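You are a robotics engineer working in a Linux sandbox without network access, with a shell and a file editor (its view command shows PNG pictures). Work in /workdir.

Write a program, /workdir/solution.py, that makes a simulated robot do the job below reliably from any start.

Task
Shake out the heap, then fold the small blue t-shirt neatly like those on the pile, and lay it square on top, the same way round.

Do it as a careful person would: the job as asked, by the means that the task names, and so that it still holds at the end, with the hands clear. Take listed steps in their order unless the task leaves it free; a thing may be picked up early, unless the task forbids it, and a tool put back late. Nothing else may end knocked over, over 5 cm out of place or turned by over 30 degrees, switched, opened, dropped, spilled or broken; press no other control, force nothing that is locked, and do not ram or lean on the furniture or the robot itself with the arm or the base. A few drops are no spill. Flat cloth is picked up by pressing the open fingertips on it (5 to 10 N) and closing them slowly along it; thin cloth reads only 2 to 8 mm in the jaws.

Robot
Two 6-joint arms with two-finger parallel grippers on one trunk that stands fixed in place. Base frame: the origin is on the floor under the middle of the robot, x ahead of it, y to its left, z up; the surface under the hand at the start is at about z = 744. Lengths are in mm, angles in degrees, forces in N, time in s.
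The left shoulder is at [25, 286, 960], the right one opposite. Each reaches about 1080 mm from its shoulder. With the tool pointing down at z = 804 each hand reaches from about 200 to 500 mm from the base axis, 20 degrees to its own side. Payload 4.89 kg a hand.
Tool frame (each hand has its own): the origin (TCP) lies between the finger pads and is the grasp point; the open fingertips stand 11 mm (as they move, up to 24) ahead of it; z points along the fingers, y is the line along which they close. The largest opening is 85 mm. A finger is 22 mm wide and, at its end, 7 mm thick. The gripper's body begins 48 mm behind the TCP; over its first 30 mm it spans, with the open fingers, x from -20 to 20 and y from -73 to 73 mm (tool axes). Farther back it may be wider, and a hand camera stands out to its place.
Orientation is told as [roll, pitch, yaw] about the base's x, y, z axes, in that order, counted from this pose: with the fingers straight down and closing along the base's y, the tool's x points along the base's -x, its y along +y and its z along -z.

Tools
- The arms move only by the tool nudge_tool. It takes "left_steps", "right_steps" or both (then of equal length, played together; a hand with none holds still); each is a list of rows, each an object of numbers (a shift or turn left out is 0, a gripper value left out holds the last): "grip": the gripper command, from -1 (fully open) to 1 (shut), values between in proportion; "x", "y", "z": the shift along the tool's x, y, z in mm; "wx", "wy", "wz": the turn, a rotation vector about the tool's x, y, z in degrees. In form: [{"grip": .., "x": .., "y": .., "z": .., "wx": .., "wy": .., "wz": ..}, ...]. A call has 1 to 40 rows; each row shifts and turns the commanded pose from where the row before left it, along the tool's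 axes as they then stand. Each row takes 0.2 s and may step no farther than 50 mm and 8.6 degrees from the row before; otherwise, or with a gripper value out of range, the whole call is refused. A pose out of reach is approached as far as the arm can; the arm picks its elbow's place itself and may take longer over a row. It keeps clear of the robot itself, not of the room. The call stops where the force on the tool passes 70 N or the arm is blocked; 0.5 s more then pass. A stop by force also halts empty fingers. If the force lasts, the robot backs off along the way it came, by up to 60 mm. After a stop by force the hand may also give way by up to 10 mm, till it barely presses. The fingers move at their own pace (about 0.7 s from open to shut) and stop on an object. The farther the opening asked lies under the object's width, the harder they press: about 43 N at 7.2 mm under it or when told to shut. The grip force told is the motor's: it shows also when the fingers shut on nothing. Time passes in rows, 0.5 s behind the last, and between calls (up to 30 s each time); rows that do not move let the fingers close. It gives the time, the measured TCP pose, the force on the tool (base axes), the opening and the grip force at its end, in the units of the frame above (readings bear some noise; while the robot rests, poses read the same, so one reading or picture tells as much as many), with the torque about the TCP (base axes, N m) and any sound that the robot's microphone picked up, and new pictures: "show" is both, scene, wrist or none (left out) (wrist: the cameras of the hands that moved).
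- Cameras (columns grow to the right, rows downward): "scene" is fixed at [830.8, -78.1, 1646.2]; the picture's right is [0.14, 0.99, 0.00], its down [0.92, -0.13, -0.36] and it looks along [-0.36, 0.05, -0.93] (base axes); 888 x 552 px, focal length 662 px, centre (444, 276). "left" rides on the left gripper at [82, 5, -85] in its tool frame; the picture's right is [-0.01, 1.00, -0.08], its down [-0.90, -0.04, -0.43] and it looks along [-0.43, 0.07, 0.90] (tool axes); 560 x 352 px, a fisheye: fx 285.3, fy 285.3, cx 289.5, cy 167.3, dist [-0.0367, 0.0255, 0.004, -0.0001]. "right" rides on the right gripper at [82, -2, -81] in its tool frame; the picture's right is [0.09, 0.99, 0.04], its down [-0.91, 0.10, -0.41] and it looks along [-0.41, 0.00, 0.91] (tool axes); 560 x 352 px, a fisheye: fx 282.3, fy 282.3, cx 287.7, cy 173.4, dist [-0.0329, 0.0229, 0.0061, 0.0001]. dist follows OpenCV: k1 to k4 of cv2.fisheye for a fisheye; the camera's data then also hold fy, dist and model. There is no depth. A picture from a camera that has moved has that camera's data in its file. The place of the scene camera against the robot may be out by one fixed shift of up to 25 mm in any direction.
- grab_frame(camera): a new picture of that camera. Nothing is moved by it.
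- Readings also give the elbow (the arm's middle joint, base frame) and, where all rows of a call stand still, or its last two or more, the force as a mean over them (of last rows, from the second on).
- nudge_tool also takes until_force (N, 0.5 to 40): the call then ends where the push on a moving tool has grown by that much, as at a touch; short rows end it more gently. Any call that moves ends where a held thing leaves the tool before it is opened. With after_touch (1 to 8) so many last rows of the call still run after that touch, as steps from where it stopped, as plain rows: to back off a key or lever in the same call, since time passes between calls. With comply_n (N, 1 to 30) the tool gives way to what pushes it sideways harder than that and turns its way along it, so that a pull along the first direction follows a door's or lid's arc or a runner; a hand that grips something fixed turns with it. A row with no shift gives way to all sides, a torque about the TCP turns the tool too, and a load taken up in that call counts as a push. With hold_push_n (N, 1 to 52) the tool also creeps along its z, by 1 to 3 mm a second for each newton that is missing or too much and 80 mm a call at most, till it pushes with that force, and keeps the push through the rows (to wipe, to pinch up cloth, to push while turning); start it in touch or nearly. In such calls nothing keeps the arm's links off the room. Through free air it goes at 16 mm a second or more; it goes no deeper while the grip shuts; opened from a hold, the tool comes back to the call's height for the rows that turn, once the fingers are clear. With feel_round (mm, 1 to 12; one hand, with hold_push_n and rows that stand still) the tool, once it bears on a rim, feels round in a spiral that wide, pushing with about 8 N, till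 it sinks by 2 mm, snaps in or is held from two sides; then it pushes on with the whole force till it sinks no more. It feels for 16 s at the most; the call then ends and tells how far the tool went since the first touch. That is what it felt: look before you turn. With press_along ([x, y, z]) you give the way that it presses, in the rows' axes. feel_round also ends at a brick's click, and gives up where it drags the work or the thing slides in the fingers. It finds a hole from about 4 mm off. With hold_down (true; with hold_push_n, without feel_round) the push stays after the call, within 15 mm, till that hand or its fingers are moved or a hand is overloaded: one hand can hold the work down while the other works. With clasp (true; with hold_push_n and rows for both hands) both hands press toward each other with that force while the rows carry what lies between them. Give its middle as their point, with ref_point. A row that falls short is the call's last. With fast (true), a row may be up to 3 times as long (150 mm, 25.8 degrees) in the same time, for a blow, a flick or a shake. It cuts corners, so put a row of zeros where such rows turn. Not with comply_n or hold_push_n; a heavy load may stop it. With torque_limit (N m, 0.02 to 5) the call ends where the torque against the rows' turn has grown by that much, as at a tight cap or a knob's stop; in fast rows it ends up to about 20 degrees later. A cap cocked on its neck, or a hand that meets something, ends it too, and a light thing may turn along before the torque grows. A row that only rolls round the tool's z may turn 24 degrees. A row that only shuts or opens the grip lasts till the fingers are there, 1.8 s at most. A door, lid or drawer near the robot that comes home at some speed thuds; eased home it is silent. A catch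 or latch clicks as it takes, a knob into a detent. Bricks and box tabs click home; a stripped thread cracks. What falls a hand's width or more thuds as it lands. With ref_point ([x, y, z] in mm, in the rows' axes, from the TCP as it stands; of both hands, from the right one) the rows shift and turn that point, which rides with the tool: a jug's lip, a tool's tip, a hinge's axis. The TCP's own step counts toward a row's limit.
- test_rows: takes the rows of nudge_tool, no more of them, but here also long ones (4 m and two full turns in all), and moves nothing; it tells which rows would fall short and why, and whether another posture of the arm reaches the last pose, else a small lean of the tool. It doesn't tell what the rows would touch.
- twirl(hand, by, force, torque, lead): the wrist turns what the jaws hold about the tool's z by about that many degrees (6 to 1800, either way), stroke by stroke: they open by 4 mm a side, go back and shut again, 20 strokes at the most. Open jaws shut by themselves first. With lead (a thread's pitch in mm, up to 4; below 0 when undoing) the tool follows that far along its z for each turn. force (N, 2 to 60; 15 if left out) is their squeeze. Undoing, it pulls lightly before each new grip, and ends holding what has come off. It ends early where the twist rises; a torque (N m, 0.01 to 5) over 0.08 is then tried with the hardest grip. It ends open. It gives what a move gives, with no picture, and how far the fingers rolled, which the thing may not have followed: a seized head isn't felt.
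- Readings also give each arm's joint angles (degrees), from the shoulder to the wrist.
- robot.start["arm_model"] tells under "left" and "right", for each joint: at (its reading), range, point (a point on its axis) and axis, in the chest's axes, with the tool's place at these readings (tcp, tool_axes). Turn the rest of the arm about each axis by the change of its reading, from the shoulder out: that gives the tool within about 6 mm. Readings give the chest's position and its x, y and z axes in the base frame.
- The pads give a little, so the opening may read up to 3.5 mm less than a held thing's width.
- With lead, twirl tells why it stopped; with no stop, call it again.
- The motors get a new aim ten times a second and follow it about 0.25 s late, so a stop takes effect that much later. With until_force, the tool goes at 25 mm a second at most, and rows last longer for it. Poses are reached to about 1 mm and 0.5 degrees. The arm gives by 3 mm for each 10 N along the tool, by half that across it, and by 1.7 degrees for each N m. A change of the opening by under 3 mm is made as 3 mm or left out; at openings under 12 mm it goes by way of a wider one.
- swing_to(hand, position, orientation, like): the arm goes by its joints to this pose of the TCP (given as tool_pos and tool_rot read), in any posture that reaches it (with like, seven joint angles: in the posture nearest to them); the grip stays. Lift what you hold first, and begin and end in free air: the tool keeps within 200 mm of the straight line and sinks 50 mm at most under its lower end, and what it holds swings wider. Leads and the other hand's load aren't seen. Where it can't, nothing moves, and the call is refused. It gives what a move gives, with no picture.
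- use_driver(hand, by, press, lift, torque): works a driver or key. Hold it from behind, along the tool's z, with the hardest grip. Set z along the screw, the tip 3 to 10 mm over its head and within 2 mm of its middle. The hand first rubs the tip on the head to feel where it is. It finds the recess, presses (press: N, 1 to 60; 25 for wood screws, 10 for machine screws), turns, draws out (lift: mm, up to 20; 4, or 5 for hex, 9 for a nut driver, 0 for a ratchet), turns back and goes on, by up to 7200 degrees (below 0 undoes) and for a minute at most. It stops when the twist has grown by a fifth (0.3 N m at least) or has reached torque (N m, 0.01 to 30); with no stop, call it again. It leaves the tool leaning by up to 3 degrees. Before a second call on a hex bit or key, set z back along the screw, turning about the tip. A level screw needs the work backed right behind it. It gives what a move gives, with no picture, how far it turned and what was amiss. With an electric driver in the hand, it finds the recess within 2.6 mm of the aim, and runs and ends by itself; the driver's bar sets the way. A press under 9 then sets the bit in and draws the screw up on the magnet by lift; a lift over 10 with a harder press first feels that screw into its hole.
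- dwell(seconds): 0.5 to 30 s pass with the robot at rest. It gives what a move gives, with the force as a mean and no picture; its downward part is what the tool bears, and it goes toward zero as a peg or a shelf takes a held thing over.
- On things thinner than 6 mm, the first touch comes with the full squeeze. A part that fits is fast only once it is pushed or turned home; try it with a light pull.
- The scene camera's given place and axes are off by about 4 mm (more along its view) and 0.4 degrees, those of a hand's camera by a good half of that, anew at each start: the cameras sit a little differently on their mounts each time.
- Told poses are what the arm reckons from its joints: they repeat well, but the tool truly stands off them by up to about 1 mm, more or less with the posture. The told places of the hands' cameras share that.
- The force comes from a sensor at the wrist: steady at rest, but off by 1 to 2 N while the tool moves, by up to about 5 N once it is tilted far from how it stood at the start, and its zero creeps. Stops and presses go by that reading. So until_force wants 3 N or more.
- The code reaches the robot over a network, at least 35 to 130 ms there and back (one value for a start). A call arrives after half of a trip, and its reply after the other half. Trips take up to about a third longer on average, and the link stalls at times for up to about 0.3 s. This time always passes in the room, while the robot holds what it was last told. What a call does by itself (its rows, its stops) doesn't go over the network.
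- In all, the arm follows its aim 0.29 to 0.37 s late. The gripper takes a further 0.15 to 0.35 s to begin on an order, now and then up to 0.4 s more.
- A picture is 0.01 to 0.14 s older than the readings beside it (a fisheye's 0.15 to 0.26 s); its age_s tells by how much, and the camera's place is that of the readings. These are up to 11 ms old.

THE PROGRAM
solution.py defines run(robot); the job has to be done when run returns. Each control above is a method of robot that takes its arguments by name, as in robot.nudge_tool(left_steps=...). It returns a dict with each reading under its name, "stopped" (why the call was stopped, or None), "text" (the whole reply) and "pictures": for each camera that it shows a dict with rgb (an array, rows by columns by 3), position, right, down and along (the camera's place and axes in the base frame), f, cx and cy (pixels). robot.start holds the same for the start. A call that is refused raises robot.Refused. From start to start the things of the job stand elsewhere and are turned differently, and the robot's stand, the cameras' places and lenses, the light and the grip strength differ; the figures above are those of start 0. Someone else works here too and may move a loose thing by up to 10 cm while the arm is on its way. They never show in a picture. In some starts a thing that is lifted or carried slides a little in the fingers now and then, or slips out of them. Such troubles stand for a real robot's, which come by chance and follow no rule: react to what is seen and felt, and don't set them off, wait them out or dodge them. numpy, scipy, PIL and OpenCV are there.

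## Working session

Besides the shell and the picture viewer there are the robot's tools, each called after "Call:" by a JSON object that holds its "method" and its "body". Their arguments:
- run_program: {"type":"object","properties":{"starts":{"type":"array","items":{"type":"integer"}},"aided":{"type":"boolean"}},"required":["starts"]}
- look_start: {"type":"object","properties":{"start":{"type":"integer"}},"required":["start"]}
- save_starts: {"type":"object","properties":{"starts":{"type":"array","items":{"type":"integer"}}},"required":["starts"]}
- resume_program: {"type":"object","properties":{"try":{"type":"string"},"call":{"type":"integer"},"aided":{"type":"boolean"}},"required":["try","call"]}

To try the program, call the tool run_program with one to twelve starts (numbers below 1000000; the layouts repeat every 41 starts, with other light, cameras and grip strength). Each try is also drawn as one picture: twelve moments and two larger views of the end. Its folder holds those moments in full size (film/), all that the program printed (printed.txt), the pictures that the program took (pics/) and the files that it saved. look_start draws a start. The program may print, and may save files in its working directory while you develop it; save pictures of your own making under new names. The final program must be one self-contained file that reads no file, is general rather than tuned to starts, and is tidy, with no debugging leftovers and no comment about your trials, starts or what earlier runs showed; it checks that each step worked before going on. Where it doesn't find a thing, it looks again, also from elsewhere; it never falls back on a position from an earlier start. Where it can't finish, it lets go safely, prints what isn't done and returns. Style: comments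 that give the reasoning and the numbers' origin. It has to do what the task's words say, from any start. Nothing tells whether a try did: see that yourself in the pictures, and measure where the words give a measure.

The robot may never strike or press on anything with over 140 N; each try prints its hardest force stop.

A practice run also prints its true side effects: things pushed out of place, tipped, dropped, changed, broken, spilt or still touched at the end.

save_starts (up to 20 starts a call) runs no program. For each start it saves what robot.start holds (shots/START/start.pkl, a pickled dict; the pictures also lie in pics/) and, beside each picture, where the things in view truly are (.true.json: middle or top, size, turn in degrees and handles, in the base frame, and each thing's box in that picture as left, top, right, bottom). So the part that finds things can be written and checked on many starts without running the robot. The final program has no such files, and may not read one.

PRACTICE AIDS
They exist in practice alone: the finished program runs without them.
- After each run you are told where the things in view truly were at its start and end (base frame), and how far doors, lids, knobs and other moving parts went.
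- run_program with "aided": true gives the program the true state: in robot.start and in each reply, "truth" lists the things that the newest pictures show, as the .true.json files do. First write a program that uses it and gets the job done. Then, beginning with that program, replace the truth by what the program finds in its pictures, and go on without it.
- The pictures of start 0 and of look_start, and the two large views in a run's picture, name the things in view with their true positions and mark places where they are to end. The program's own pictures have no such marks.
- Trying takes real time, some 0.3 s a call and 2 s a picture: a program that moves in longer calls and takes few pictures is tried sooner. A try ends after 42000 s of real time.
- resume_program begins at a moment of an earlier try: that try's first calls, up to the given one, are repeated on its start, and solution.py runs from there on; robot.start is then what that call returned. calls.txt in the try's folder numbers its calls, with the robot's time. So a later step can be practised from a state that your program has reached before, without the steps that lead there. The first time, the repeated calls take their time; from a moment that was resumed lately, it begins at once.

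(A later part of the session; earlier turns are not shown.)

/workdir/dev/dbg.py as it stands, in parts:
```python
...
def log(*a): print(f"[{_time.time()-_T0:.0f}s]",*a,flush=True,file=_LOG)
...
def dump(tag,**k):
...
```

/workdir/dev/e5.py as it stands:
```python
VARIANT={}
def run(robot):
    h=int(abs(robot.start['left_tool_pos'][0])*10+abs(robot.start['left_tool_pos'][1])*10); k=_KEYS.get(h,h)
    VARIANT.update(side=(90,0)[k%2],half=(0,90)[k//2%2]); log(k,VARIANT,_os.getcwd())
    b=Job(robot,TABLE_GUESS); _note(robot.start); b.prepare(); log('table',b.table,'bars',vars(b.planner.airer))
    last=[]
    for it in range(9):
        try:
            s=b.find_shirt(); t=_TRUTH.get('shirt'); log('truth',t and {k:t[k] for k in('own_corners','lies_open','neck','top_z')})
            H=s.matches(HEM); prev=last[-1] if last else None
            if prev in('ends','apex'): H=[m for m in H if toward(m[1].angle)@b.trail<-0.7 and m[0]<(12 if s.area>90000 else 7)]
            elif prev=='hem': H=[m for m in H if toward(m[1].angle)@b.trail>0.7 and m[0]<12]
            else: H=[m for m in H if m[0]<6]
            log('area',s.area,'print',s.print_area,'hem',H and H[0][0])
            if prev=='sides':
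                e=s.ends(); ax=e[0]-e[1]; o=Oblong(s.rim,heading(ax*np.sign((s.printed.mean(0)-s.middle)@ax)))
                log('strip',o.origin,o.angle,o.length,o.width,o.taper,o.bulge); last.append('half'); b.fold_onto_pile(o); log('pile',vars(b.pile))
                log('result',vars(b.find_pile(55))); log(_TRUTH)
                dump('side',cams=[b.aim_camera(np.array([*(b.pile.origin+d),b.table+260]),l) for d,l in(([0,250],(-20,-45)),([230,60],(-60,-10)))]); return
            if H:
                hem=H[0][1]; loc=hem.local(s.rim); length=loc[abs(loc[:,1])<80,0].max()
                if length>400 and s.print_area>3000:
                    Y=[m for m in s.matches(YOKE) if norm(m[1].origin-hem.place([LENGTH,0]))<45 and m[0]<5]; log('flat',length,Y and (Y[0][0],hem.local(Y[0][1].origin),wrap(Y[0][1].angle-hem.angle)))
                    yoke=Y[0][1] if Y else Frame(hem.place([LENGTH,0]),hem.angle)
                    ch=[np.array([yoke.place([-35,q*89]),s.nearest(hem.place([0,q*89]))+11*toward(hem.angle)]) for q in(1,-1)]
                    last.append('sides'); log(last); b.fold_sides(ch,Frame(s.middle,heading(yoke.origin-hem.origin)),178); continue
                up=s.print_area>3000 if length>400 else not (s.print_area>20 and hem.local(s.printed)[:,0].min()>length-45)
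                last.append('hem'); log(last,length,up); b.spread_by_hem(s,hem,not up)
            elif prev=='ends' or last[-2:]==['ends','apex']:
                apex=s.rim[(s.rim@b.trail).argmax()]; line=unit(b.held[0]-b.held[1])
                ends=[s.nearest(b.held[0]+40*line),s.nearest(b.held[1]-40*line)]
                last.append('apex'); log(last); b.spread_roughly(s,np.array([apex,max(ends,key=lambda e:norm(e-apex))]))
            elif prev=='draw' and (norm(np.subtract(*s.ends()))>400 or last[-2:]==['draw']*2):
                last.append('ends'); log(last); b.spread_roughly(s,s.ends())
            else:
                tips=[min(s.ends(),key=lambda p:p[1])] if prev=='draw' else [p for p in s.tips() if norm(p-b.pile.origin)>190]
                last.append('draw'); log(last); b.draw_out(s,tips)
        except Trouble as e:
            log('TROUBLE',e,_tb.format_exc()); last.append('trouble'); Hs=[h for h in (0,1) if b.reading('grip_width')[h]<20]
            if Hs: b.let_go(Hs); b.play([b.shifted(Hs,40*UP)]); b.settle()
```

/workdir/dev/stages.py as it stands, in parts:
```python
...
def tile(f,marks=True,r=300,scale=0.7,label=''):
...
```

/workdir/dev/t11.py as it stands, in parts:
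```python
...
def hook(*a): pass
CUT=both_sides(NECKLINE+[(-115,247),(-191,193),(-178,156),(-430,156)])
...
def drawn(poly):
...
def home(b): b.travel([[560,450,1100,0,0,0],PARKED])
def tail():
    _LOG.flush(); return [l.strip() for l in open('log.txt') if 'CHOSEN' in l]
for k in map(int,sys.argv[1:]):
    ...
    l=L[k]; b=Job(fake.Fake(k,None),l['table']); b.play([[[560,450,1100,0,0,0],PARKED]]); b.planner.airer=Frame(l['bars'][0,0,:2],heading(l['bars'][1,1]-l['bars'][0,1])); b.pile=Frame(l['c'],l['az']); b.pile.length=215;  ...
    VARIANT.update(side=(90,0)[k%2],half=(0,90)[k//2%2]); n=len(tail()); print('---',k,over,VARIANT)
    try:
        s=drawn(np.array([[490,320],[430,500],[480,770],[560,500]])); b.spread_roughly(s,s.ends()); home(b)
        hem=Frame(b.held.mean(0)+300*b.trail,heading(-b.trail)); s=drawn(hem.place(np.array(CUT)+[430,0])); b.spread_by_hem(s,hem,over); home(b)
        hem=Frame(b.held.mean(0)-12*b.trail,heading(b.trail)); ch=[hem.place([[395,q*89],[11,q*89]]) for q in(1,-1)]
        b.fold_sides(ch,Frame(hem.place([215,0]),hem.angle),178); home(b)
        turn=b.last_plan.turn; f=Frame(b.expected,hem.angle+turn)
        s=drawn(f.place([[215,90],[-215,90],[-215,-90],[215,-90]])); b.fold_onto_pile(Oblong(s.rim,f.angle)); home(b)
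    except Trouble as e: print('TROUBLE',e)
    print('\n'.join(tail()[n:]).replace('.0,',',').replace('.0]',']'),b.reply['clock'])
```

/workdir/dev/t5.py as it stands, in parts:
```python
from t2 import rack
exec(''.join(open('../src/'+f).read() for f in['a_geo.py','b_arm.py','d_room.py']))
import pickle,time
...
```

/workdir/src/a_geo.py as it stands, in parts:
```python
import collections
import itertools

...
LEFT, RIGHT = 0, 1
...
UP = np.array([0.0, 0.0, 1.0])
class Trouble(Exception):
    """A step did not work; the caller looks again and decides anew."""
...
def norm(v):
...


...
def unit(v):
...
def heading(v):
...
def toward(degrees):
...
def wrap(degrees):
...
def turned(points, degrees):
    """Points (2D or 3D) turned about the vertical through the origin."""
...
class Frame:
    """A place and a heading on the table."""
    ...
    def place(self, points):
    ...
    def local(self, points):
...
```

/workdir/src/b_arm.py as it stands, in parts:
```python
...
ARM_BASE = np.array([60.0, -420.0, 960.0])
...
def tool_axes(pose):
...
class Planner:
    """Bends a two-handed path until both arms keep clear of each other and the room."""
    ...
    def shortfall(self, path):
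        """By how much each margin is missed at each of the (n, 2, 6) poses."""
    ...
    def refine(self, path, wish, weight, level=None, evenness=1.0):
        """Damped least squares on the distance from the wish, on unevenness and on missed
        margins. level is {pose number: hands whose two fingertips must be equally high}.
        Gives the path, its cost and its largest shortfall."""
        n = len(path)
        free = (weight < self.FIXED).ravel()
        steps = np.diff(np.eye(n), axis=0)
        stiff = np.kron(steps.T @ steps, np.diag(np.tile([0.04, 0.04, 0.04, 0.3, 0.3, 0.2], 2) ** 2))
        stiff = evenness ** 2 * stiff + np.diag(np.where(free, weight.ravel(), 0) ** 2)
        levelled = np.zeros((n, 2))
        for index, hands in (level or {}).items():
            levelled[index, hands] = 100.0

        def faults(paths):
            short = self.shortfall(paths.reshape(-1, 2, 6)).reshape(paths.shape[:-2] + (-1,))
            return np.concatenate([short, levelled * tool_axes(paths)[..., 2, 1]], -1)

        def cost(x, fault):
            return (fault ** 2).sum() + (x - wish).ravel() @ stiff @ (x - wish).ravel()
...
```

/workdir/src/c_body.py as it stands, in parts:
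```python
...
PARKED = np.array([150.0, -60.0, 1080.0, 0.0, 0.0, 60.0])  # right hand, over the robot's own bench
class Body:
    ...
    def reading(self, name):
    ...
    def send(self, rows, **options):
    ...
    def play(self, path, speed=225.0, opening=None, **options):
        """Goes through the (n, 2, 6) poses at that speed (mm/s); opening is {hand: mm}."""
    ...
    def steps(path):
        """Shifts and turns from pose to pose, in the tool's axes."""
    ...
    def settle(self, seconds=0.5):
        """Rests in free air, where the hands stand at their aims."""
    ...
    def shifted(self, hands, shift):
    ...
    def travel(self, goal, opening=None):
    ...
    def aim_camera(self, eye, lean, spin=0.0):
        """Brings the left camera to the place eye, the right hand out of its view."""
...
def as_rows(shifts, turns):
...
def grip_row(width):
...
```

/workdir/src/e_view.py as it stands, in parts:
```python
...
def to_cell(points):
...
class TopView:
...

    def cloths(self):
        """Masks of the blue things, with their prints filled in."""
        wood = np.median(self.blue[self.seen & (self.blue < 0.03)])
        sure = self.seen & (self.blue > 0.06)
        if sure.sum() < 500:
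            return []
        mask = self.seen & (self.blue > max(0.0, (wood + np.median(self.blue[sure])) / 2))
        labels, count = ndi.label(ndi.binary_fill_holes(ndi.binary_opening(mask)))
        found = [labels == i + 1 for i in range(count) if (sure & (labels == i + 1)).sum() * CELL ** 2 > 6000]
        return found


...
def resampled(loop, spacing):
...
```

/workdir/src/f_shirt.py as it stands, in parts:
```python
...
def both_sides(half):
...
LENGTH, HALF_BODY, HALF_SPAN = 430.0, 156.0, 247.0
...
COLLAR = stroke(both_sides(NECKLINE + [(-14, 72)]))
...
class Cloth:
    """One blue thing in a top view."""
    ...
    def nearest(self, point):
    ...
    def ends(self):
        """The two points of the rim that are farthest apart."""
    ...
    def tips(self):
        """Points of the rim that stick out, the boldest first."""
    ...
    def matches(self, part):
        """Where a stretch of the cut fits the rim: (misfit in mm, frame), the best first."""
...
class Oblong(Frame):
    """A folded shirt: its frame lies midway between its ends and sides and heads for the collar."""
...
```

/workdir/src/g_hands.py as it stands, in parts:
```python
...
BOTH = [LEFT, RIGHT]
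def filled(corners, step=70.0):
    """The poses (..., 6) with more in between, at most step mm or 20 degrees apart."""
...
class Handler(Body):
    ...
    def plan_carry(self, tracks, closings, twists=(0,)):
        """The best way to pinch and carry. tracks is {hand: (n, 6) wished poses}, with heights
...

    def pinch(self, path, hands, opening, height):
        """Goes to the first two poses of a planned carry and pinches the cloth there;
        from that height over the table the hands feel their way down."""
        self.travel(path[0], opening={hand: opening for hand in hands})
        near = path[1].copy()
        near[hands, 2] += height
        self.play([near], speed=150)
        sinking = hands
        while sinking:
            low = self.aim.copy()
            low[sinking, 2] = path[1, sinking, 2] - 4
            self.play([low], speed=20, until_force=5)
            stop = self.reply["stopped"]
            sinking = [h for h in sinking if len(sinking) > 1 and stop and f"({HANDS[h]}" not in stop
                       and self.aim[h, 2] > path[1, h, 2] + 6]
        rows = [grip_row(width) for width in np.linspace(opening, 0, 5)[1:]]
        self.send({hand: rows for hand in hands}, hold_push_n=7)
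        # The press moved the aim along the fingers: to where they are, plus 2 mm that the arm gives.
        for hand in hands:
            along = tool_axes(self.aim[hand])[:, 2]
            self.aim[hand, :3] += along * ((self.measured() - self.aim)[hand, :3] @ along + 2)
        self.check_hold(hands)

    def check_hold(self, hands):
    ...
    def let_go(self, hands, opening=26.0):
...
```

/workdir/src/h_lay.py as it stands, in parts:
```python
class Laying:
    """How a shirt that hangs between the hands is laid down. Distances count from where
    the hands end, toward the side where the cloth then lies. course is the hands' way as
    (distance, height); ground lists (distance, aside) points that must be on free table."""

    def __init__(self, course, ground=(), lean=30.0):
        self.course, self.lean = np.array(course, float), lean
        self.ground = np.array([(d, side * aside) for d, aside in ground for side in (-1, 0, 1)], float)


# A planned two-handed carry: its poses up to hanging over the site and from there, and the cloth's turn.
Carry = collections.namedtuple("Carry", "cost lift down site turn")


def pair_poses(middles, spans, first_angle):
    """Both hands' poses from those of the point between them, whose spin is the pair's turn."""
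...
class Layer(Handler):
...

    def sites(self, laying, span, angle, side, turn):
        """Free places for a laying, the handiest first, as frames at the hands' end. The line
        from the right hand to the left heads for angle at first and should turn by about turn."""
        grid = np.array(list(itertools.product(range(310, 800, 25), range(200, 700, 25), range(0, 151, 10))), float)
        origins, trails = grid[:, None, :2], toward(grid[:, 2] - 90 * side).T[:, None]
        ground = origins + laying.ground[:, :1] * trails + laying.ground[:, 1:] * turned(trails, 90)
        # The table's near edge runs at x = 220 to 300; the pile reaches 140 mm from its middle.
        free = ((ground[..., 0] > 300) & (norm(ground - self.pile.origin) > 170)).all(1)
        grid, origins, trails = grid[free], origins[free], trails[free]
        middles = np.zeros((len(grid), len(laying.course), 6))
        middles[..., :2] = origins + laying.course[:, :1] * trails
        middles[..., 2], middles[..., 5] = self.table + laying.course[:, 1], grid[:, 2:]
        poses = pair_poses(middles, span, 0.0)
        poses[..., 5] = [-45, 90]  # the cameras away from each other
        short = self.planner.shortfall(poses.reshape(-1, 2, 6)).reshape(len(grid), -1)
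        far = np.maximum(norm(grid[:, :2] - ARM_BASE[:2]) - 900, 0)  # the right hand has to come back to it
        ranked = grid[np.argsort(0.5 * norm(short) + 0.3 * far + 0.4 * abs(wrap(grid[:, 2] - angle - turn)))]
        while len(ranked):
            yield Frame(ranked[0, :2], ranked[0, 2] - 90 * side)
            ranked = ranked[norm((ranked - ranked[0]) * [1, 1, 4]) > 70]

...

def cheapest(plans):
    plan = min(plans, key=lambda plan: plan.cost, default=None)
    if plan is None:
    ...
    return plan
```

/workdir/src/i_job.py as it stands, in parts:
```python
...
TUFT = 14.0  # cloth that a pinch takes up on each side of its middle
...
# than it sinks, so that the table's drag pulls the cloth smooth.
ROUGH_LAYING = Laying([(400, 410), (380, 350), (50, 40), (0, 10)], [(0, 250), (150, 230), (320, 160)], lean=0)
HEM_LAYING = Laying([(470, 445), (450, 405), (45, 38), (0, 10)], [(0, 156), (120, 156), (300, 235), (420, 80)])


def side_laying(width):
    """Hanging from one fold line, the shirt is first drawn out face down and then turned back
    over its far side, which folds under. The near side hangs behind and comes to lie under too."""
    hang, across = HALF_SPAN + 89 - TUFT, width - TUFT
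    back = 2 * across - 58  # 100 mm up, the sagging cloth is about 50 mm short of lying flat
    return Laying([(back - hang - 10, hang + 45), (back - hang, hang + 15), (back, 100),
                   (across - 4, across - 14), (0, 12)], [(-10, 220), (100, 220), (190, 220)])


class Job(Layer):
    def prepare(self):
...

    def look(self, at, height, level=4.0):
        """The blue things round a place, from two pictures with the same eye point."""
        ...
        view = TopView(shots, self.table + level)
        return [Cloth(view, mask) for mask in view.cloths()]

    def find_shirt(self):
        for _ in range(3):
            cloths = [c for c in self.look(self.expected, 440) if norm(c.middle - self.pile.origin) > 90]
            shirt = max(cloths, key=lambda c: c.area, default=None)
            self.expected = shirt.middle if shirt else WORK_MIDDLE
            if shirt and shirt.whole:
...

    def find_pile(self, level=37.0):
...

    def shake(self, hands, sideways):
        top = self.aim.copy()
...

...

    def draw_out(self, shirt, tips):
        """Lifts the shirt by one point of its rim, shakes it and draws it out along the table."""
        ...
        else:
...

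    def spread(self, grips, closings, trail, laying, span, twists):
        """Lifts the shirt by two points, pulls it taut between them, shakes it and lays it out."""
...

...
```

View /workdir/pics/m0.png

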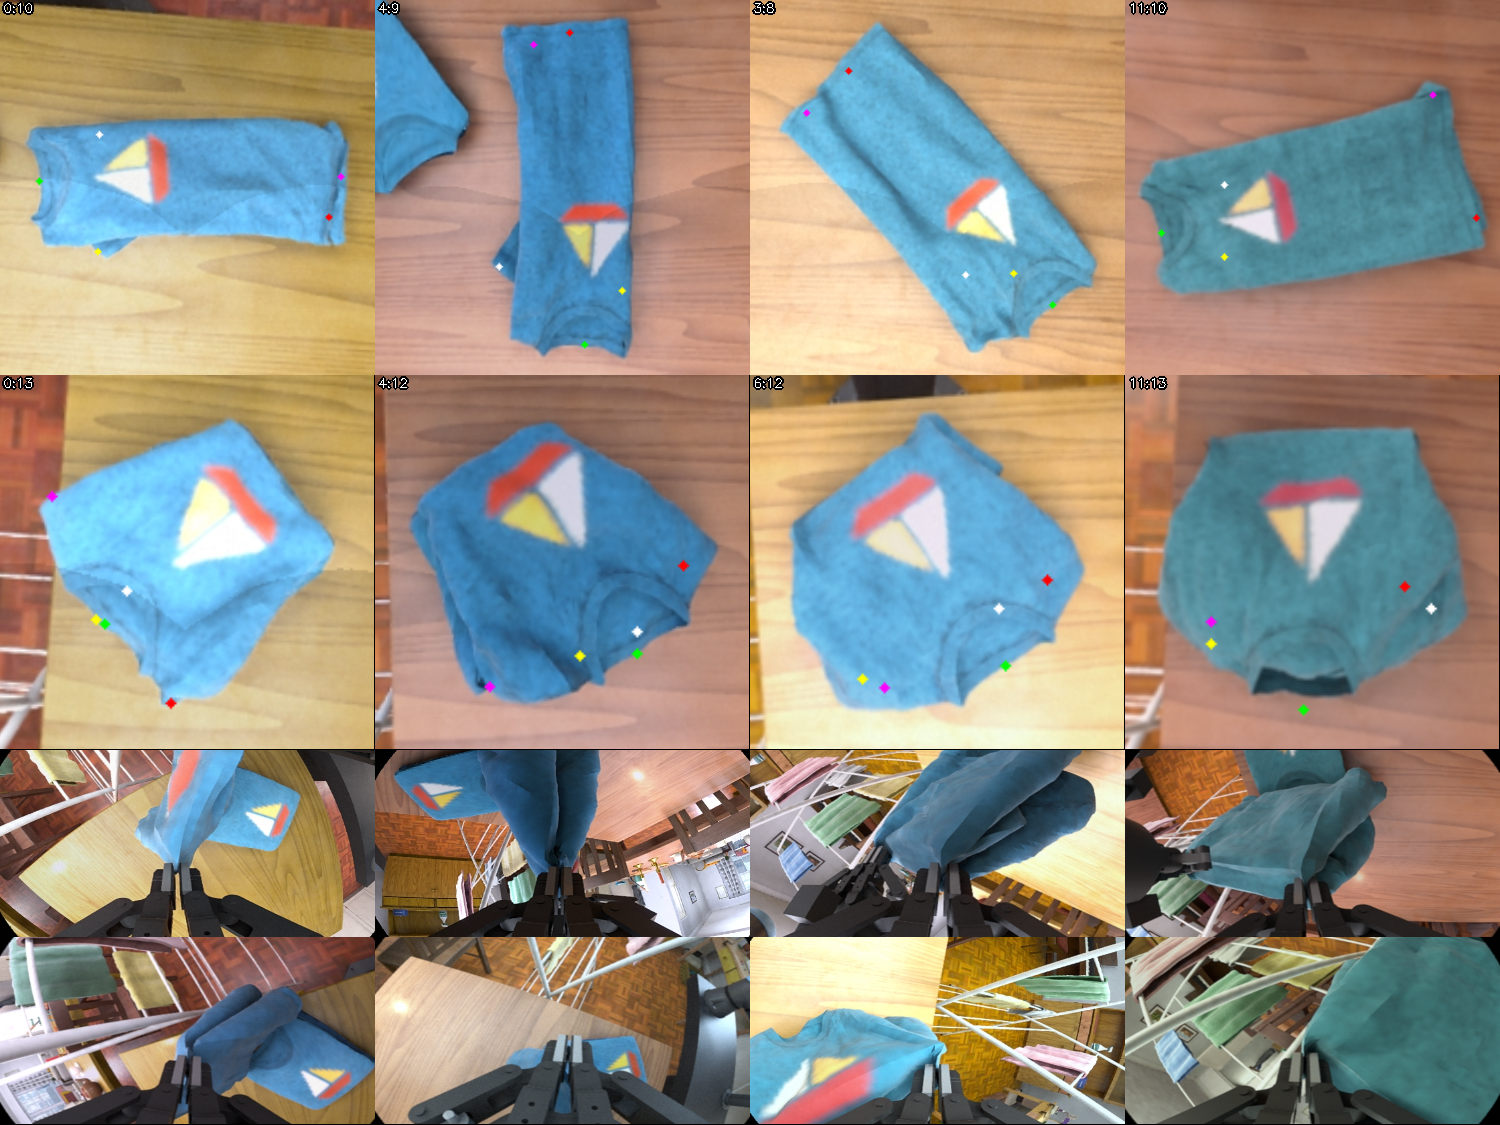

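```bash
cd /workdir/src; grep -h -B1 hold_push ../runs/007_start3/log.txt | grep -o "clk [0-9.]*" | awk '{if(NR%2==0) printf "%.1f ", $2-p; p=$2}'; echo; python3 - <<'EOF'
s=open('b_arm.py').read()
s=s.replace("levelled * tool_axes(paths)[..., 2, 1]]","levelled * (tool_axes(paths)[..., 2, 1] - slant)]")
s=s.replace("        levelled = np.zeros((n, 2))\n","        levelled, slant = np.zeros((n, 2)), tool_axes(wish)[..., 2, 1]\n")
s=s.replace("hands whose two fingertips must be equally high","hands whose jaws must slant as wished")
open('b_arm.py','w').write(s)

s=open('g_hands.py').read()
s=s.replace('''def pinch(self, path, hands, opening, height):
        """Goes to the first two poses of a planned carry and pinches the cloth there;
        from that height over the table the hands feel their way down."""
''','''def pinch(self, path, hands, opening, height, sweep=np.zeros((2, 2)), push=7):
        """Goes to the first two poses of a planned carry and pinches the cloth there; from that
        height over the table the hands feel their way down. They move by sweep as they close."""
        path = path[:2] - np.pad(sweep, ((0, 0), (0, 4)))
''')
s=s.replace('''        rows = [grip_row(width) for width in np.linspace(opening, 0, 5)[1:]]
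        self.send({hand: rows for hand in hands}, hold_push_n=7)
''','''        widths = np.linspace(opening, 0, int(opening / 8) + 1)[1:]
        swept = self.aim + np.pad(sweep, ((0, 0), (0, 4)))
        shifts, turns = self.steps(np.linspace(self.aim, swept, len(widths) + 1))
        self.send({h: [{**row, **grip_row(width)} for row, width in zip(as_rows(shifts[:, h], turns[:, h]), widths)]
                   + [{}] * 3 * bool(sweep.any()) for h in hands}, hold_push_n=push)
        self.aim = swept
''')
open('g_hands.py','w').write(s)

s=open('h_lay.py').read()
i=s.index('# A planned two-handed')
s='''class Laying:
    """How a shirt that hangs between the hands is laid down. Distances count from where the hands
    end, toward the side where the cloth then lies. course is the hands' way as (distance, height).
    ground lists (distance, toward the left hand) points that must be on free table, later those
    that the right hand must reach afterwards; angles are the headings allowed from hand to hand."""

    def __init__(self, course, ground=(), later=(), angles=(), lean=30.0):
        self.course, self.lean, self.angles = np.array(course, float), lean, angles
        self.ground = resampled(np.array(ground, float), 50) if ground else None
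        self.later = np.array(later, float)


'''+s[i:]
i=s.index('    def sites('); j=s.index('def cheapest')
s=s[:i]+'''    def sites(self, laying, span, side):
        """Free places for a laying, the handiest first, as frames at the hands' end."""
        grid = np.array(list(itertools.product(range(310, 800, 20), range(200, 700, 20), laying.angles)), float)

        def placed(points):
            trails, lines = toward(grid[:, 2] - 90 * side).T[:, None], toward(grid[:, 2]).T[:, None]
            return grid[:, None, :2] + points[:, :1] * trails + points[:, 1:] * lines

        # The table's near edge runs at x = 220 to 300; the pile reaches 140 mm from its middle.
        ground = placed(laying.ground)
        grid = grid[((ground[..., 0] > 295) & (norm(ground - self.pile.origin) > 165)).all(1)]
        middles = np.zeros((len(grid), len(laying.course), 6))
        middles[..., :2] = placed(laying.course * [1, 0])
        middles[..., 2], middles[..., 5] = self.table + laying.course[:, 1], grid[:, 2:]
        poses = pair_poses(middles, span, 0.0)
        poses[..., 5] = [-45, 90]  # the cameras away from each other
        short = norm(self.planner.shortfall(poses.reshape(-1, 2, 6)).reshape(len(grid), -1))
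        far = norm(np.maximum(norm(placed(laying.later) - ARM_BASE[:2]) - 900, 0))  # from there on it has to lean
        ranked = grid[np.argsort(0.4 * short + far + 0.4 * abs(grid[:, 2] - np.mean(laying.angles)))]
        while len(ranked):
            yield Frame(ranked[0, :2], ranked[0, 2] - 90 * side)
            ranked = ranked[norm((ranked - ranked[0]) * [1, 1, 4]) > 50]

    def pair_plans(self, left, right, closings, trail, laying, twists, span=None, site=None, leans=np.zeros((2, 2))):
        """Ways to pinch at two points and to lay down with the cloth on the side that trail now
        points to. span is the hands' distance by then, if they are to pull the cloth taut; leans
        are those of the pinch, which then turn with the cloth."""
        angle, apart = 85 + wrap(heading(left - right) - 85), norm(left - right)
        if abs(angle - 85) > 130:  # the arms would cross
            return
        side = np.sign(trail @ toward(angle - 90))
        for frame in [site] if site else itertools.islice(self.sites(laying, span or apart, side), 6):
            swing = 85 + wrap(frame.angle + 90 * side - 85) - angle
            course = np.array([[*frame.place([d, 0]), h, 0, 0, swing] for d, h in laying.course])
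            course[-1, 3:5] = laying.lean * toward(frame.angle)
            start = np.array([*(left + right) / 2, 0, 0, 0, 0])
            # Rising over the cloth peels it off the table instead of dragging it.
            top = np.array([*start[:2] + np.clip((course[0, :2] - start[:2]) @ trail, 0, 150) * trail,
                            course[0, 2], 0, 0, 0])
            lift = filled([start, top, course[0]] if site else [start, course[0]])
            middles = np.vstack([lift, filled(course)[1:]])
            poses = pair_poses(middles, np.where(np.arange(len(middles)) < len(lift), apart, span or apart), angle)
            poses[..., 3:5] += [turned(leans, turn) for turn in middles[:, 5]]
            plan = self.plan_carry({h: poses[:, h] for h in BOTH}, dict(zip(BOTH, closings)), twists)
            if plan:
                yield Carry(plan[0], plan[1][:len(lift) + 1], plan[1][len(lift) + 1:], frame, swing)
                if plan[0] < 300:
                    return

    def fold_over(self, grips, goals, twists, opening=32):
        """Pinches at the grips, the left hand's first, and takes them over to the goals. On two
        straight slopes the lifted cloth hangs plumb, so that it doesn't pull at what lies."""
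        shares = np.linspace(0, 1, 9)[:, None]
        tracks = {}
        for hand, (grip, goal) in enumerate(zip(grips, goals)):
            way = goal - grip
            heights = np.minimum(np.minimum(shares, 1 - shares), 0.44) * norm(way) + 14 * shares
            tracks[hand] = np.hstack([grip + shares * way, heights, -30 * shares ** 2 * unit(way), 0 * shares])
        plan = self.plan_carry(tracks, {h: heading(goals[h] - grips[h]) for h in tracks}, twists)
        if not plan:
            raise Trouble("the fold is out of reach")
        self.pinch(plan[1], list(tracks), opening, 14)
        self.lay(plan[1][2:], list(tracks), 150)

    def lay(self, path, hands, speed=225.0):
        self.play(path[:-1], speed)
        self.check_hold(hands)
        self.let_go(hands)
        self.play(path[-1:], speed)

    def put_down(self):
        """After trouble: what a hand still holds is lowered onto free table, and the hands rise."""
        self.settle()
        holding = [h for h in BOTH if 0.8 < self.reading("grip_width")[h] < 20]
        high = self.aim[holding, 2].max(initial=0) - self.table
        if high > 100:
            goal = np.array([[600, 750, self.table + 300, 0, 0, 0], PARKED])
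            goal[holding] = self.aim[holding]
            goal[holding, :3] += [520, 400 - 60 * (RIGHT in holding), self.table + 40] - self.aim[holding, :3].mean(0)
            goal = self.planner.refine(goal[None], goal[None], np.full((1, 2, 6), 0.1))[0][0]
            with contextlib.suppress(Trouble):
                self.travel(goal)
            self.expected = self.aim[holding, :2].mean(0)
        self.let_go(BOTH)
        self.play([self.shifted(self.aim[:, 2] < self.table + 130, 60 * UP)])


'''+s[j:]
open('h_lay.py','w').write(s)
s=open('a_geo.py').read().replace('import itertools','import contextlib\nimport itertools'); open('a_geo.py','w').write(s)

s=open('e_view.py').read()
s=s.replace('''    def cloths(self):
        """Masks of the blue things, with their prints filled in."""''','''    def cloths(self, without=None):
        """Masks of the blue things, with their prints filled in; without are points round one to leave out."""''')
s=s.replace('''        labels, count = ndi.label(''','''        if without is not None:
            hull = cv2.convexHull(to_cell(without)[:, ::-1].round().astype(np.int32))
            mask = cv2.fillConvexPoly(mask.astype(np.uint8), hull, 0) > 0
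        labels, count = ndi.label(''')
open('e_view.py','w').write(s)

s=open('i_job.py').read()
i=s.index('ROUGH_LAYING ='); j=s.index('class Job')
s=s[:i]+'''ROUGH_LAYING = Laying([(400, 410), (380, 350), (50, 40), (0, 10)],
                      both_sides([(0, 0), (0, 250), (150, 230), (320, 160)]), [(0, -220)], range(70, 121, 10), lean=0)
SHIRT_GROUND = both_sides([(0, 0), (0, 156), (200, 156), (300, 235), (420, 80)])
HEM_LAYING_OUT = Laying([(470, 445), (450, 405), (45, 38), (0, 10)], SHIRT_GROUND, [(0, -145)], range(60, 91, 10))
HEM_LAYING_IN = Laying([(450, 435), (435, 405), (45, 38), (0, 10)], SHIRT_GROUND, [(0, -145), (385, 90)], range(10, 71, 10))
FLAP_LAYING = Laying([(365, 360), (350, 325), (45, 45), (0, 12)],
                     [(0, -200), (0, 205), (230, 205), (230, -40), (325, -110), (130, -228)],
                     [(0, -192), (150, 190)], range(-40, 11, 5))


'''+s[j:]
s=s.replace('''    def look(self, at, height, level=4.0):''','''    def look(self, at, height, level=4.0, without_pile=False):''')
s=s.replace('''        return [Cloth(view, mask) for mask in view.cloths()]
''','''        hidden = None
        if without_pile:
            corners = self.pile.place(np.array([[1, 1], [1, -1], [-1, 1], [-1, -1]]) * [120, 100])
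            eye = shots[0][0]["position"]
            hidden = np.vstack([corners, corners + (corners - eye[:2]) * 41 / (eye[2] - self.table - 41)])
        return [Cloth(view, mask) for mask in view.cloths(hidden)]
''')
s=s.replace('''        for _ in range(3):
            cloths = [c for c in self.look(self.expected, 440) if norm(c.middle - self.pile.origin) > 90]
            shirt = max(cloths, key=lambda c: c.area, default=None)
''','''        for nearer, height in ((20, 440), (70, 520), (0, 580)):
            cloths = self.look(self.expected - [nearer, 0], height, without_pile=True)
            shirt = max(cloths, key=lambda c: c.area, default=None)
''')
i=s.index('    def shake('); j=s.index('    def draw_out')
s=s[:i]+'''    def leaned_clear(self, path):
        """The same places, with the hands leaned as far as the arms' room asks."""
        path = np.array(path)
        return self.planner.refine(path, path, np.tile([Planner.FIXED] * 3 + [0.1] * 3, (len(path), 2, 1)))[0]

    def shake(self, hands, sideways):
        one, other, top = self.leaned_clear([self.shifted(hands, [*side * sideways, -45 * abs(side)]) for side in (1, -1, 0)])
        if abs(top - self.aim).max() > 3:
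            self.play([top])
        self.play([one, one, other, other] * 2 + [top] * 4, fast=True)
        self.check_hold(hands)

'''+s[j:]
i=s.index('    def spread(')
s=s[:i]+'''    def spread(self, plan, span, opening, height):
        """Lifts the shirt by two points, pulls it taut between them, shakes it and lays it out."""
        self.pinch(plan.lift, BOTH, opening, height)
        self.play(plan.lift[2:])
        self.check_hold(BOTH)
        line = self.aim[LEFT, :3] - self.aim[RIGHT, :3]
        wide = plan.down[0].copy()
        wide[LEFT, :3] += 55 * unit(line)
        self.play(self.leaned_clear([wide]), speed=25, until_force=3)
        # 3 N stretch the knit by some 8 mm, which it is given back.
        down = plan.down.copy()
        down[:, LEFT, :3] += (norm(self.aim[LEFT, :3] - self.aim[RIGHT, :3]) - 8 - span) * unit(line)
        down = self.leaned_clear(down)
        self.play(down[:1])
        self.shake(BOTH, 25 * turned(unit(line[:2]), 90))
        self.held, self.trail = down[-2, :, :2], toward(plan.site.angle)
        self.expected = self.held.mean(0) + 180 * self.trail
        self.lay(down[1:], BOTH)

    def spread_roughly(self, shirt, tips):
        """Gives the hand that took the first tip."""
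        inward = np.array([shirt.inward(tip) for tip in tips])
        grips = tips + 20 * inward
        order = [0, 1] if (tips[0] - tips[1]) @ toward(75) > 0 else [1, 0]
        left, right = grips[order]
        self.spread(cheapest(self.pair_plans(left, right, [heading(v) for v in inward[order]], turned(unit(left - right), 90),
                                             ROUGH_LAYING, (0, -45, 45, 90), 445)), 445, 40, 20)
        return order[0]

    def spread_by_hem(self, shirt, hem, turn_over):
        outward = turned(unit([[-1, 1], [-1, -1]]), hem.angle)
        grips = [shirt.nearest(corner + 30 * out) - 14 * out
                 for corner, out in zip(hem.place([[0, HALF_BODY], [0, -HALF_BODY]]), outward)]
        left, right = sorted(grips, key=lambda grip: -grip @ toward(75))
        trail = toward(hem.angle + 180 * turn_over)
        laying = HEM_LAYING_OUT if trail @ turned(left - right, 90) > 0 else HEM_LAYING_IN
        self.spread(cheapest(self.pair_plans(left, right, [hem.angle] * 2, trail, laying, (0, -35, 35), 285)), 285, 32, 12)

    def fold_first_side(self, shirt, hem, yoke, half):
        """Lifted by its fold line, the side falls against the back. The shirt is laid face down."""
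        left = shirt.nearest(hem.place([0, half])) + 11 * toward(hem.angle)
        right = yoke.place([-35, half])
        trail = turned(unit(right - left), 90)
        plan = self.last_plan = cheapest(self.pair_plans(left, right, [heading(trail)] * 2, trail, FLAP_LAYING, (0, -25, 25)))
        self.pinch(plan.lift, BOTH, 32, 12)
        self.expected = plan.site.place([140, 0])
        self.play(np.vstack([plan.lift[2:], plan.down[:1]]))
        self.lay(plan.down[1:], BOTH, 180)
        return Frame(plan.site.place([half - TUFT, 0]), plan.site.angle - 90)

    def fold_second_side(self, shirt, line):
        """line runs along the fold toward the collar, with the side to be folded on its left."""
        rim = line.local(shirt.rim)
        side = rim[rim[:, 1] > 15]
        corner, cuff = side[(side @ [-1, 1]).argmax()], side[(side @ [-0.3, 1]).argmax()]
        grips = np.array([corner + [13, -10], cuff + turned(shirt.inward(line.place(cuff)), -line.angle) * 16])
        self.fold_over(line.place(grips), line.place(grips * [1, -1] + [0, 4]), (0, -30, 30))

    def fold_in_half(self, strip):
        aside = strip.width / 2 - 18
        grips = np.array([[strip.length / 2 - 32, -aside], [strip.length / 2 - 32, aside]])
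        self.expected = strip.place([-strip.length / 4, 0])
        self.fold_over(strip.place(grips), strip.place(grips * [-1, 1] - [VARIANT["over"], 0]), (0, -20, 20), 40)

    def carry_plan(self, packet):
        """Pinched through all layers at the corners of its collar end, the packet can't fall open."""
        v = VARIANT
        inward = np.array([toward(packet.angle + 180 + v["way"]), toward(packet.angle + 180 - v["way"])])
        left, right = packet.place([[packet.length / 2 - v["back"], side * (packet.width / 2 - v["inset"])] for side in (1, -1)])
        hang, top = packet.length - v["back"], 41
        laying = Laying([(hang + 15, top + hang + 35), (hang + 12, top + hang + 5), (0, top + 14)], lean=0)
        site = Frame(self.pile.place([(self.pile.length + packet.length) / 4 - v["back"], 0]), self.pile.angle + 180)
        plan = cheapest(self.pair_plans(left, right, [heading(i) for i in inward], -toward(packet.angle), laying,
                                        (0,), site=site, leans=v["tilt"] * inward))
        return plan, v["sweep"] * inward


'''
open('i_job.py','w').write(s)
EOF
cd ../dev; python3 - <<'EOF'
s=open('e5.py').read()
s=s.replace("VARIANT={}\n","""VARIANT={}
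VARIANTS=[dict(way=0,back=42,inset=20,tilt=10,sweep=20,opening=56,over=0),dict(way=45,back=42,inset=26,tilt=10,sweep=18,opening=56,over=0),
          dict(way=70,back=46,inset=24,tilt=14,sweep=16,opening=40,over=0),dict(way=0,back=36,inset=18,tilt=18,sweep=16,opening=48,over=0)]
def first_fold(s,rough):
    C=[m for m in s.matches(COLLAR) if norm(m[1].origin-rough.place([228,0]))<50 and abs(wrap(m[1].angle-rough.angle))<25]
    r=rough.local(s.rim); e=r[(abs(r[:,0])<165)&(r[:,1]<-30)]; k,c=np.polyfit(e[:,0],e[:,1],1); edge=Frame(rough.place([0,c]),rough.angle+np.degrees(k))
    r=edge.local(s.rim); hemw=np.ptp(r[r[:,0]<r[:,0].min()+50,1])
    log('first fold: edge',c,np.degrees(k),'bend',np.ptp(e[:,1]-k*e[:,0]),'collar',C and (C[0][0],edge.local(C[0][1].origin)),'hem width',hemw)
    return Frame(edge.place([0,178]),edge.angle)
""")
s=s.replace("VARIANT.update(side=(90,0)[k%2],half=(0,90)[k//2%2])","VARIANT.update(VARIANTS[k%4])").replace("range(9)","range(13)")
i=s.index("            if prev=='sides':"); j=s.index("            if H:\n")
s=s[:i]+"""            if b.reply['clock']>420 and prev not in('first','second','half','miss'): return
            if prev=='first':
                axis=first_fold(s,axis); last.append('second'); log(last); b.fold_second_side(s,axis); continue
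            if prev=='second':
                axis=Oblong(s.rim,axis.angle); log('strip',vars(axis)); last.append('half'); log(last); b.fold_in_half(axis); continue
            if prev in('half','miss'):
                o=Oblong(max(b.look(s.middle,380,18,True),key=lambda c:c.area).rim,axis.angle+180); log('packet',vars(o)); last.append('carry'); log(last,VARIANT)
                b.pile=b.find_pile(); log('pile',vars(b.pile)); plan,sweep=b.carry_plan(o)
                b.pinch(plan.lift,BOTH,VARIANT['opening'],24,sweep,9); hook(b,'pinched')
                n=int(np.argmax(plan.lift[2:,0,2]>b.table+130))+3; b.play(plan.lift[2:n],120); hook(b,'lifted'); z=[c[2]-b.table for c in _TRUTH['shirt']['own_corners']]; log('lifted',b.aim[0,2]-b.table,z)
                if min(z[:2])<60:
                    last.append('miss'); back=plan.lift[:n][::-1].copy(); back[-2,:,2]+=14; b.lay(back,BOTH,120); k+=1; VARIANT.update(VARIANTS[k%4])
                    if last.count('miss')>2: b.find_shirt(); return
                    continue
                b.play(np.vstack([plan.lift[n:],plan.down[:1]]),120); hook(b,'over'); b.lay(plan.down[1:],BOTH,80)
                log('result',vars(b.find_pile(55))); log(_TRUTH)
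                dump('side',cams=[b.aim_camera(np.array([*(b.pile.origin+d),b.table+260]),l) for d,l in(([0,250],(-20,-45)),([230,60],(-60,-10)))]); return
"""+s[j:]
i=s.index("                    ch=["); j=s.index("                up=")
s=s[:i]+"""                    last.append('first'); log(last); axis=b.fold_first_side(s,hem,yoke,86); continue
"""+s[j:]
s=s.replace("b.spread_roughly(s,np.array([apex,max(ends,key=lambda e:norm(e-apex))]))","hand=b.spread_roughly(s,np.array([apex,max(ends,key=lambda e:norm(e-apex)) if prev=='ends' else ends[hand]]))")
s=s.replace("else not (s.print_area>20 and hem.local(s.printed)[:,0].min()>length-45)","else hem.local(s.printed)[:,0].mean()<length-45 if s.print_area>20 else not (prev=='apex' and before>40)")
s=s.replace("last.append('apex'); log(last);","last.append('apex'); log(last); before=s.print_area;")
i=s.index("; Hs=[h for h"); s=s[:i]+"; b.put_down()\n"
open('e6.py','w').write(s)
s=open('t11.py').read()
s=s.replace("VARIANT.update(side=(90,0)[k%2],half=(0,90)[k//2%2])","VARIANT.update(VARIANTS[(k+over)%4])").replace("print('---',k,over,VARIANT)","print('---',k,over,VARIANT['way'],end=' ')")
i=s.index("; ch=["); j=s.index("    except Trouble")
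s=s[:i]+"""; s=drawn(hem.place(np.array(CUT)+[430,0]))
        f=b.fold_first_side(s,hem,Frame(hem.place([430,0]),hem.angle),86); home(b)
        P=np.array(CUT)+[228,0]; P[:,1]=np.maximum(P[:,1],-89); b.fold_second_side(drawn(f.place(P)),Frame(f.place([0,89]),f.angle)); home(b)
        s=drawn(f.place([[228,90],[-202,90],[-202,-90],[228,-90]])); b.fold_in_half(Oblong(s.rim,f.angle)); home(b)
        s=drawn(f.place([[15,90],[-202,90],[-202,-90],[15,-90]])); b.carry_plan(Oblong(s.rim,f.angle+180))
"""+s[j:]
s=s.replace("if 'CHOSEN' in l","if '] plan' in l")
i=s.index("    print('\\n'.join")
s=s[:i]+"    T=[t.split('s ',1)[1] for t in tail()[n:]]; print([t.split(',')[0].strip('(') for t in T],T[-1].replace('.0',''))\n    if os.environ.get('V'): print('\\n'.join(T).replace('.0',''))\n"
open('t11.py','w').write(s)
EOF
sh mk.sh e6.py; export OMP_NUM_THREADS=1 OPENBLAS_NUM_THREADS=1; time V=1 python3 t11.py 8 | cut -c1-250
```

```text
7.8 4.0 2.5 3.0 7.8 8.2 4.2 3.2 
--- 8 0 0 TROUBLE the shirt is out of the two hands' reach
['18', '285', 'None', 'None', 'None', 'None', 'None', 'None'] None
(18, [[[481, 748, 738, -0, 0, 2], [490, 342, 738, -1, 0, -2]], [[710, 642, 748, -0, 1, 1], [710, 198, 748, 8, -13, -3]]])
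(285, [[[420, 565, 738, -0, 3, 90], [421, 275, 738, 0, -0, 90]], [[553, 691, 748, -9, 15, 30], [307, 549, 748, -12, 24, 30]]])
None
None
None
None
None
None
--- 8 1 45 TROUBLE the fold is out of reach
['18', '106', '551', '163', 'None'] None
(18, [[[481, 748, 738, -0, 0, 2], [490, 342, 738, -1, 0, -2]], [[710, 642, 748, -0, 1, 1], [710, 198, 748, 8, -13, -3]]])
(106, [[[420, 565, 738, -0, 3, -90], [421, 275, 738, -0, -0, 90]], [[779, 474, 748, -28, 11, -110], [681, 206, 748, 2, -12, 70]]])
(551, [[[706, 269, 738, -1, 1, -20], [344, 401, 738, -5, 2, 160]], [[736, 344, 750, 21, 27, -30], [404, 536, 750, 15, 20, 150]]])
(163, [[[706, 269, 738, 4, -1, -20], [344, 401, 738, -4, 1, 160]], [[751, 414, 750, -6, -26, -20], [389, 546, 750, 6, 25, 160]]])
None
real	0m22.179s
user	0m21.813s
sys	0m0.240s
```

```bash
cd /workdir; ls; ls dev src runs | head -150; wc -l src/*.py dev/*.py
```

```text
dev
pics
runs
shots
solution.py
src
start0
dev:
dbg.py
e1.py
e2.py
e3.py
e4.py
e5.py
e6.py
fake.py
geo.py
keys.py
kin.py
layouts.pkl
lib.py
mk.sh
mont.py
mot.py
stages.py
t1.py
t10.py
t11.py
t12.py
t2.py
t3.py
t4.py
t5.py
t6.py
t7.py
t8.py
t9.py
vis.py

runs:
002_start1
003_start0
004_start0
004_start3
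005_start1
005_start2
006_start0
006_start1
006_start10
006_start11
006_start2
006_start3
006_start4
006_start5
006_start6
006_start7
006_start8
006_start9
007_start0
007_start1
007_start10
007_start11
007_start2
007_start3
007_start4
007_start5
007_start6
007_start7
007_start8
007_start9

src:
a_geo.py
b_arm.py
c_body.py
d_room.py
e_view.py
f_shirt.py
g_hands.py
h_lay.py
i_job.py
   89 src/a_geo.py
  142 src/b_arm.py
  128 src/c_body.py
   38 src/d_room.py
   81 src/e_view.py
   92 src/f_shirt.py
  106 src/g_hands.py
  122 src/h_lay.py
  172 src/i_job.py
   38 dev/dbg.py
   20 dev/e1.py
   32 dev/e2.py
   18 dev/e3.py
  102 dev/e4.py
   40 dev/e5.py
   58 dev/e6.py
   31 dev/fake.py
   31 dev/geo.py
    1 dev/keys.py
   30 dev/kin.py
   12 dev/lib.py
   12 dev/mont.py
   39 dev/mot.py
   29 dev/stages.py
   28 dev/t1.py
   31 dev/t10.py
   27 dev/t11.py
    6 dev/t12.py
   35 dev/t2.py
   25 dev/t3.py
   16 dev/t4.py
    7 dev/t5.py
    8 dev/t6.py
   14 dev/t7.py
   17 dev/t8.py
   10 dev/t9.py
   28 dev/vis.py
 1715 total
```

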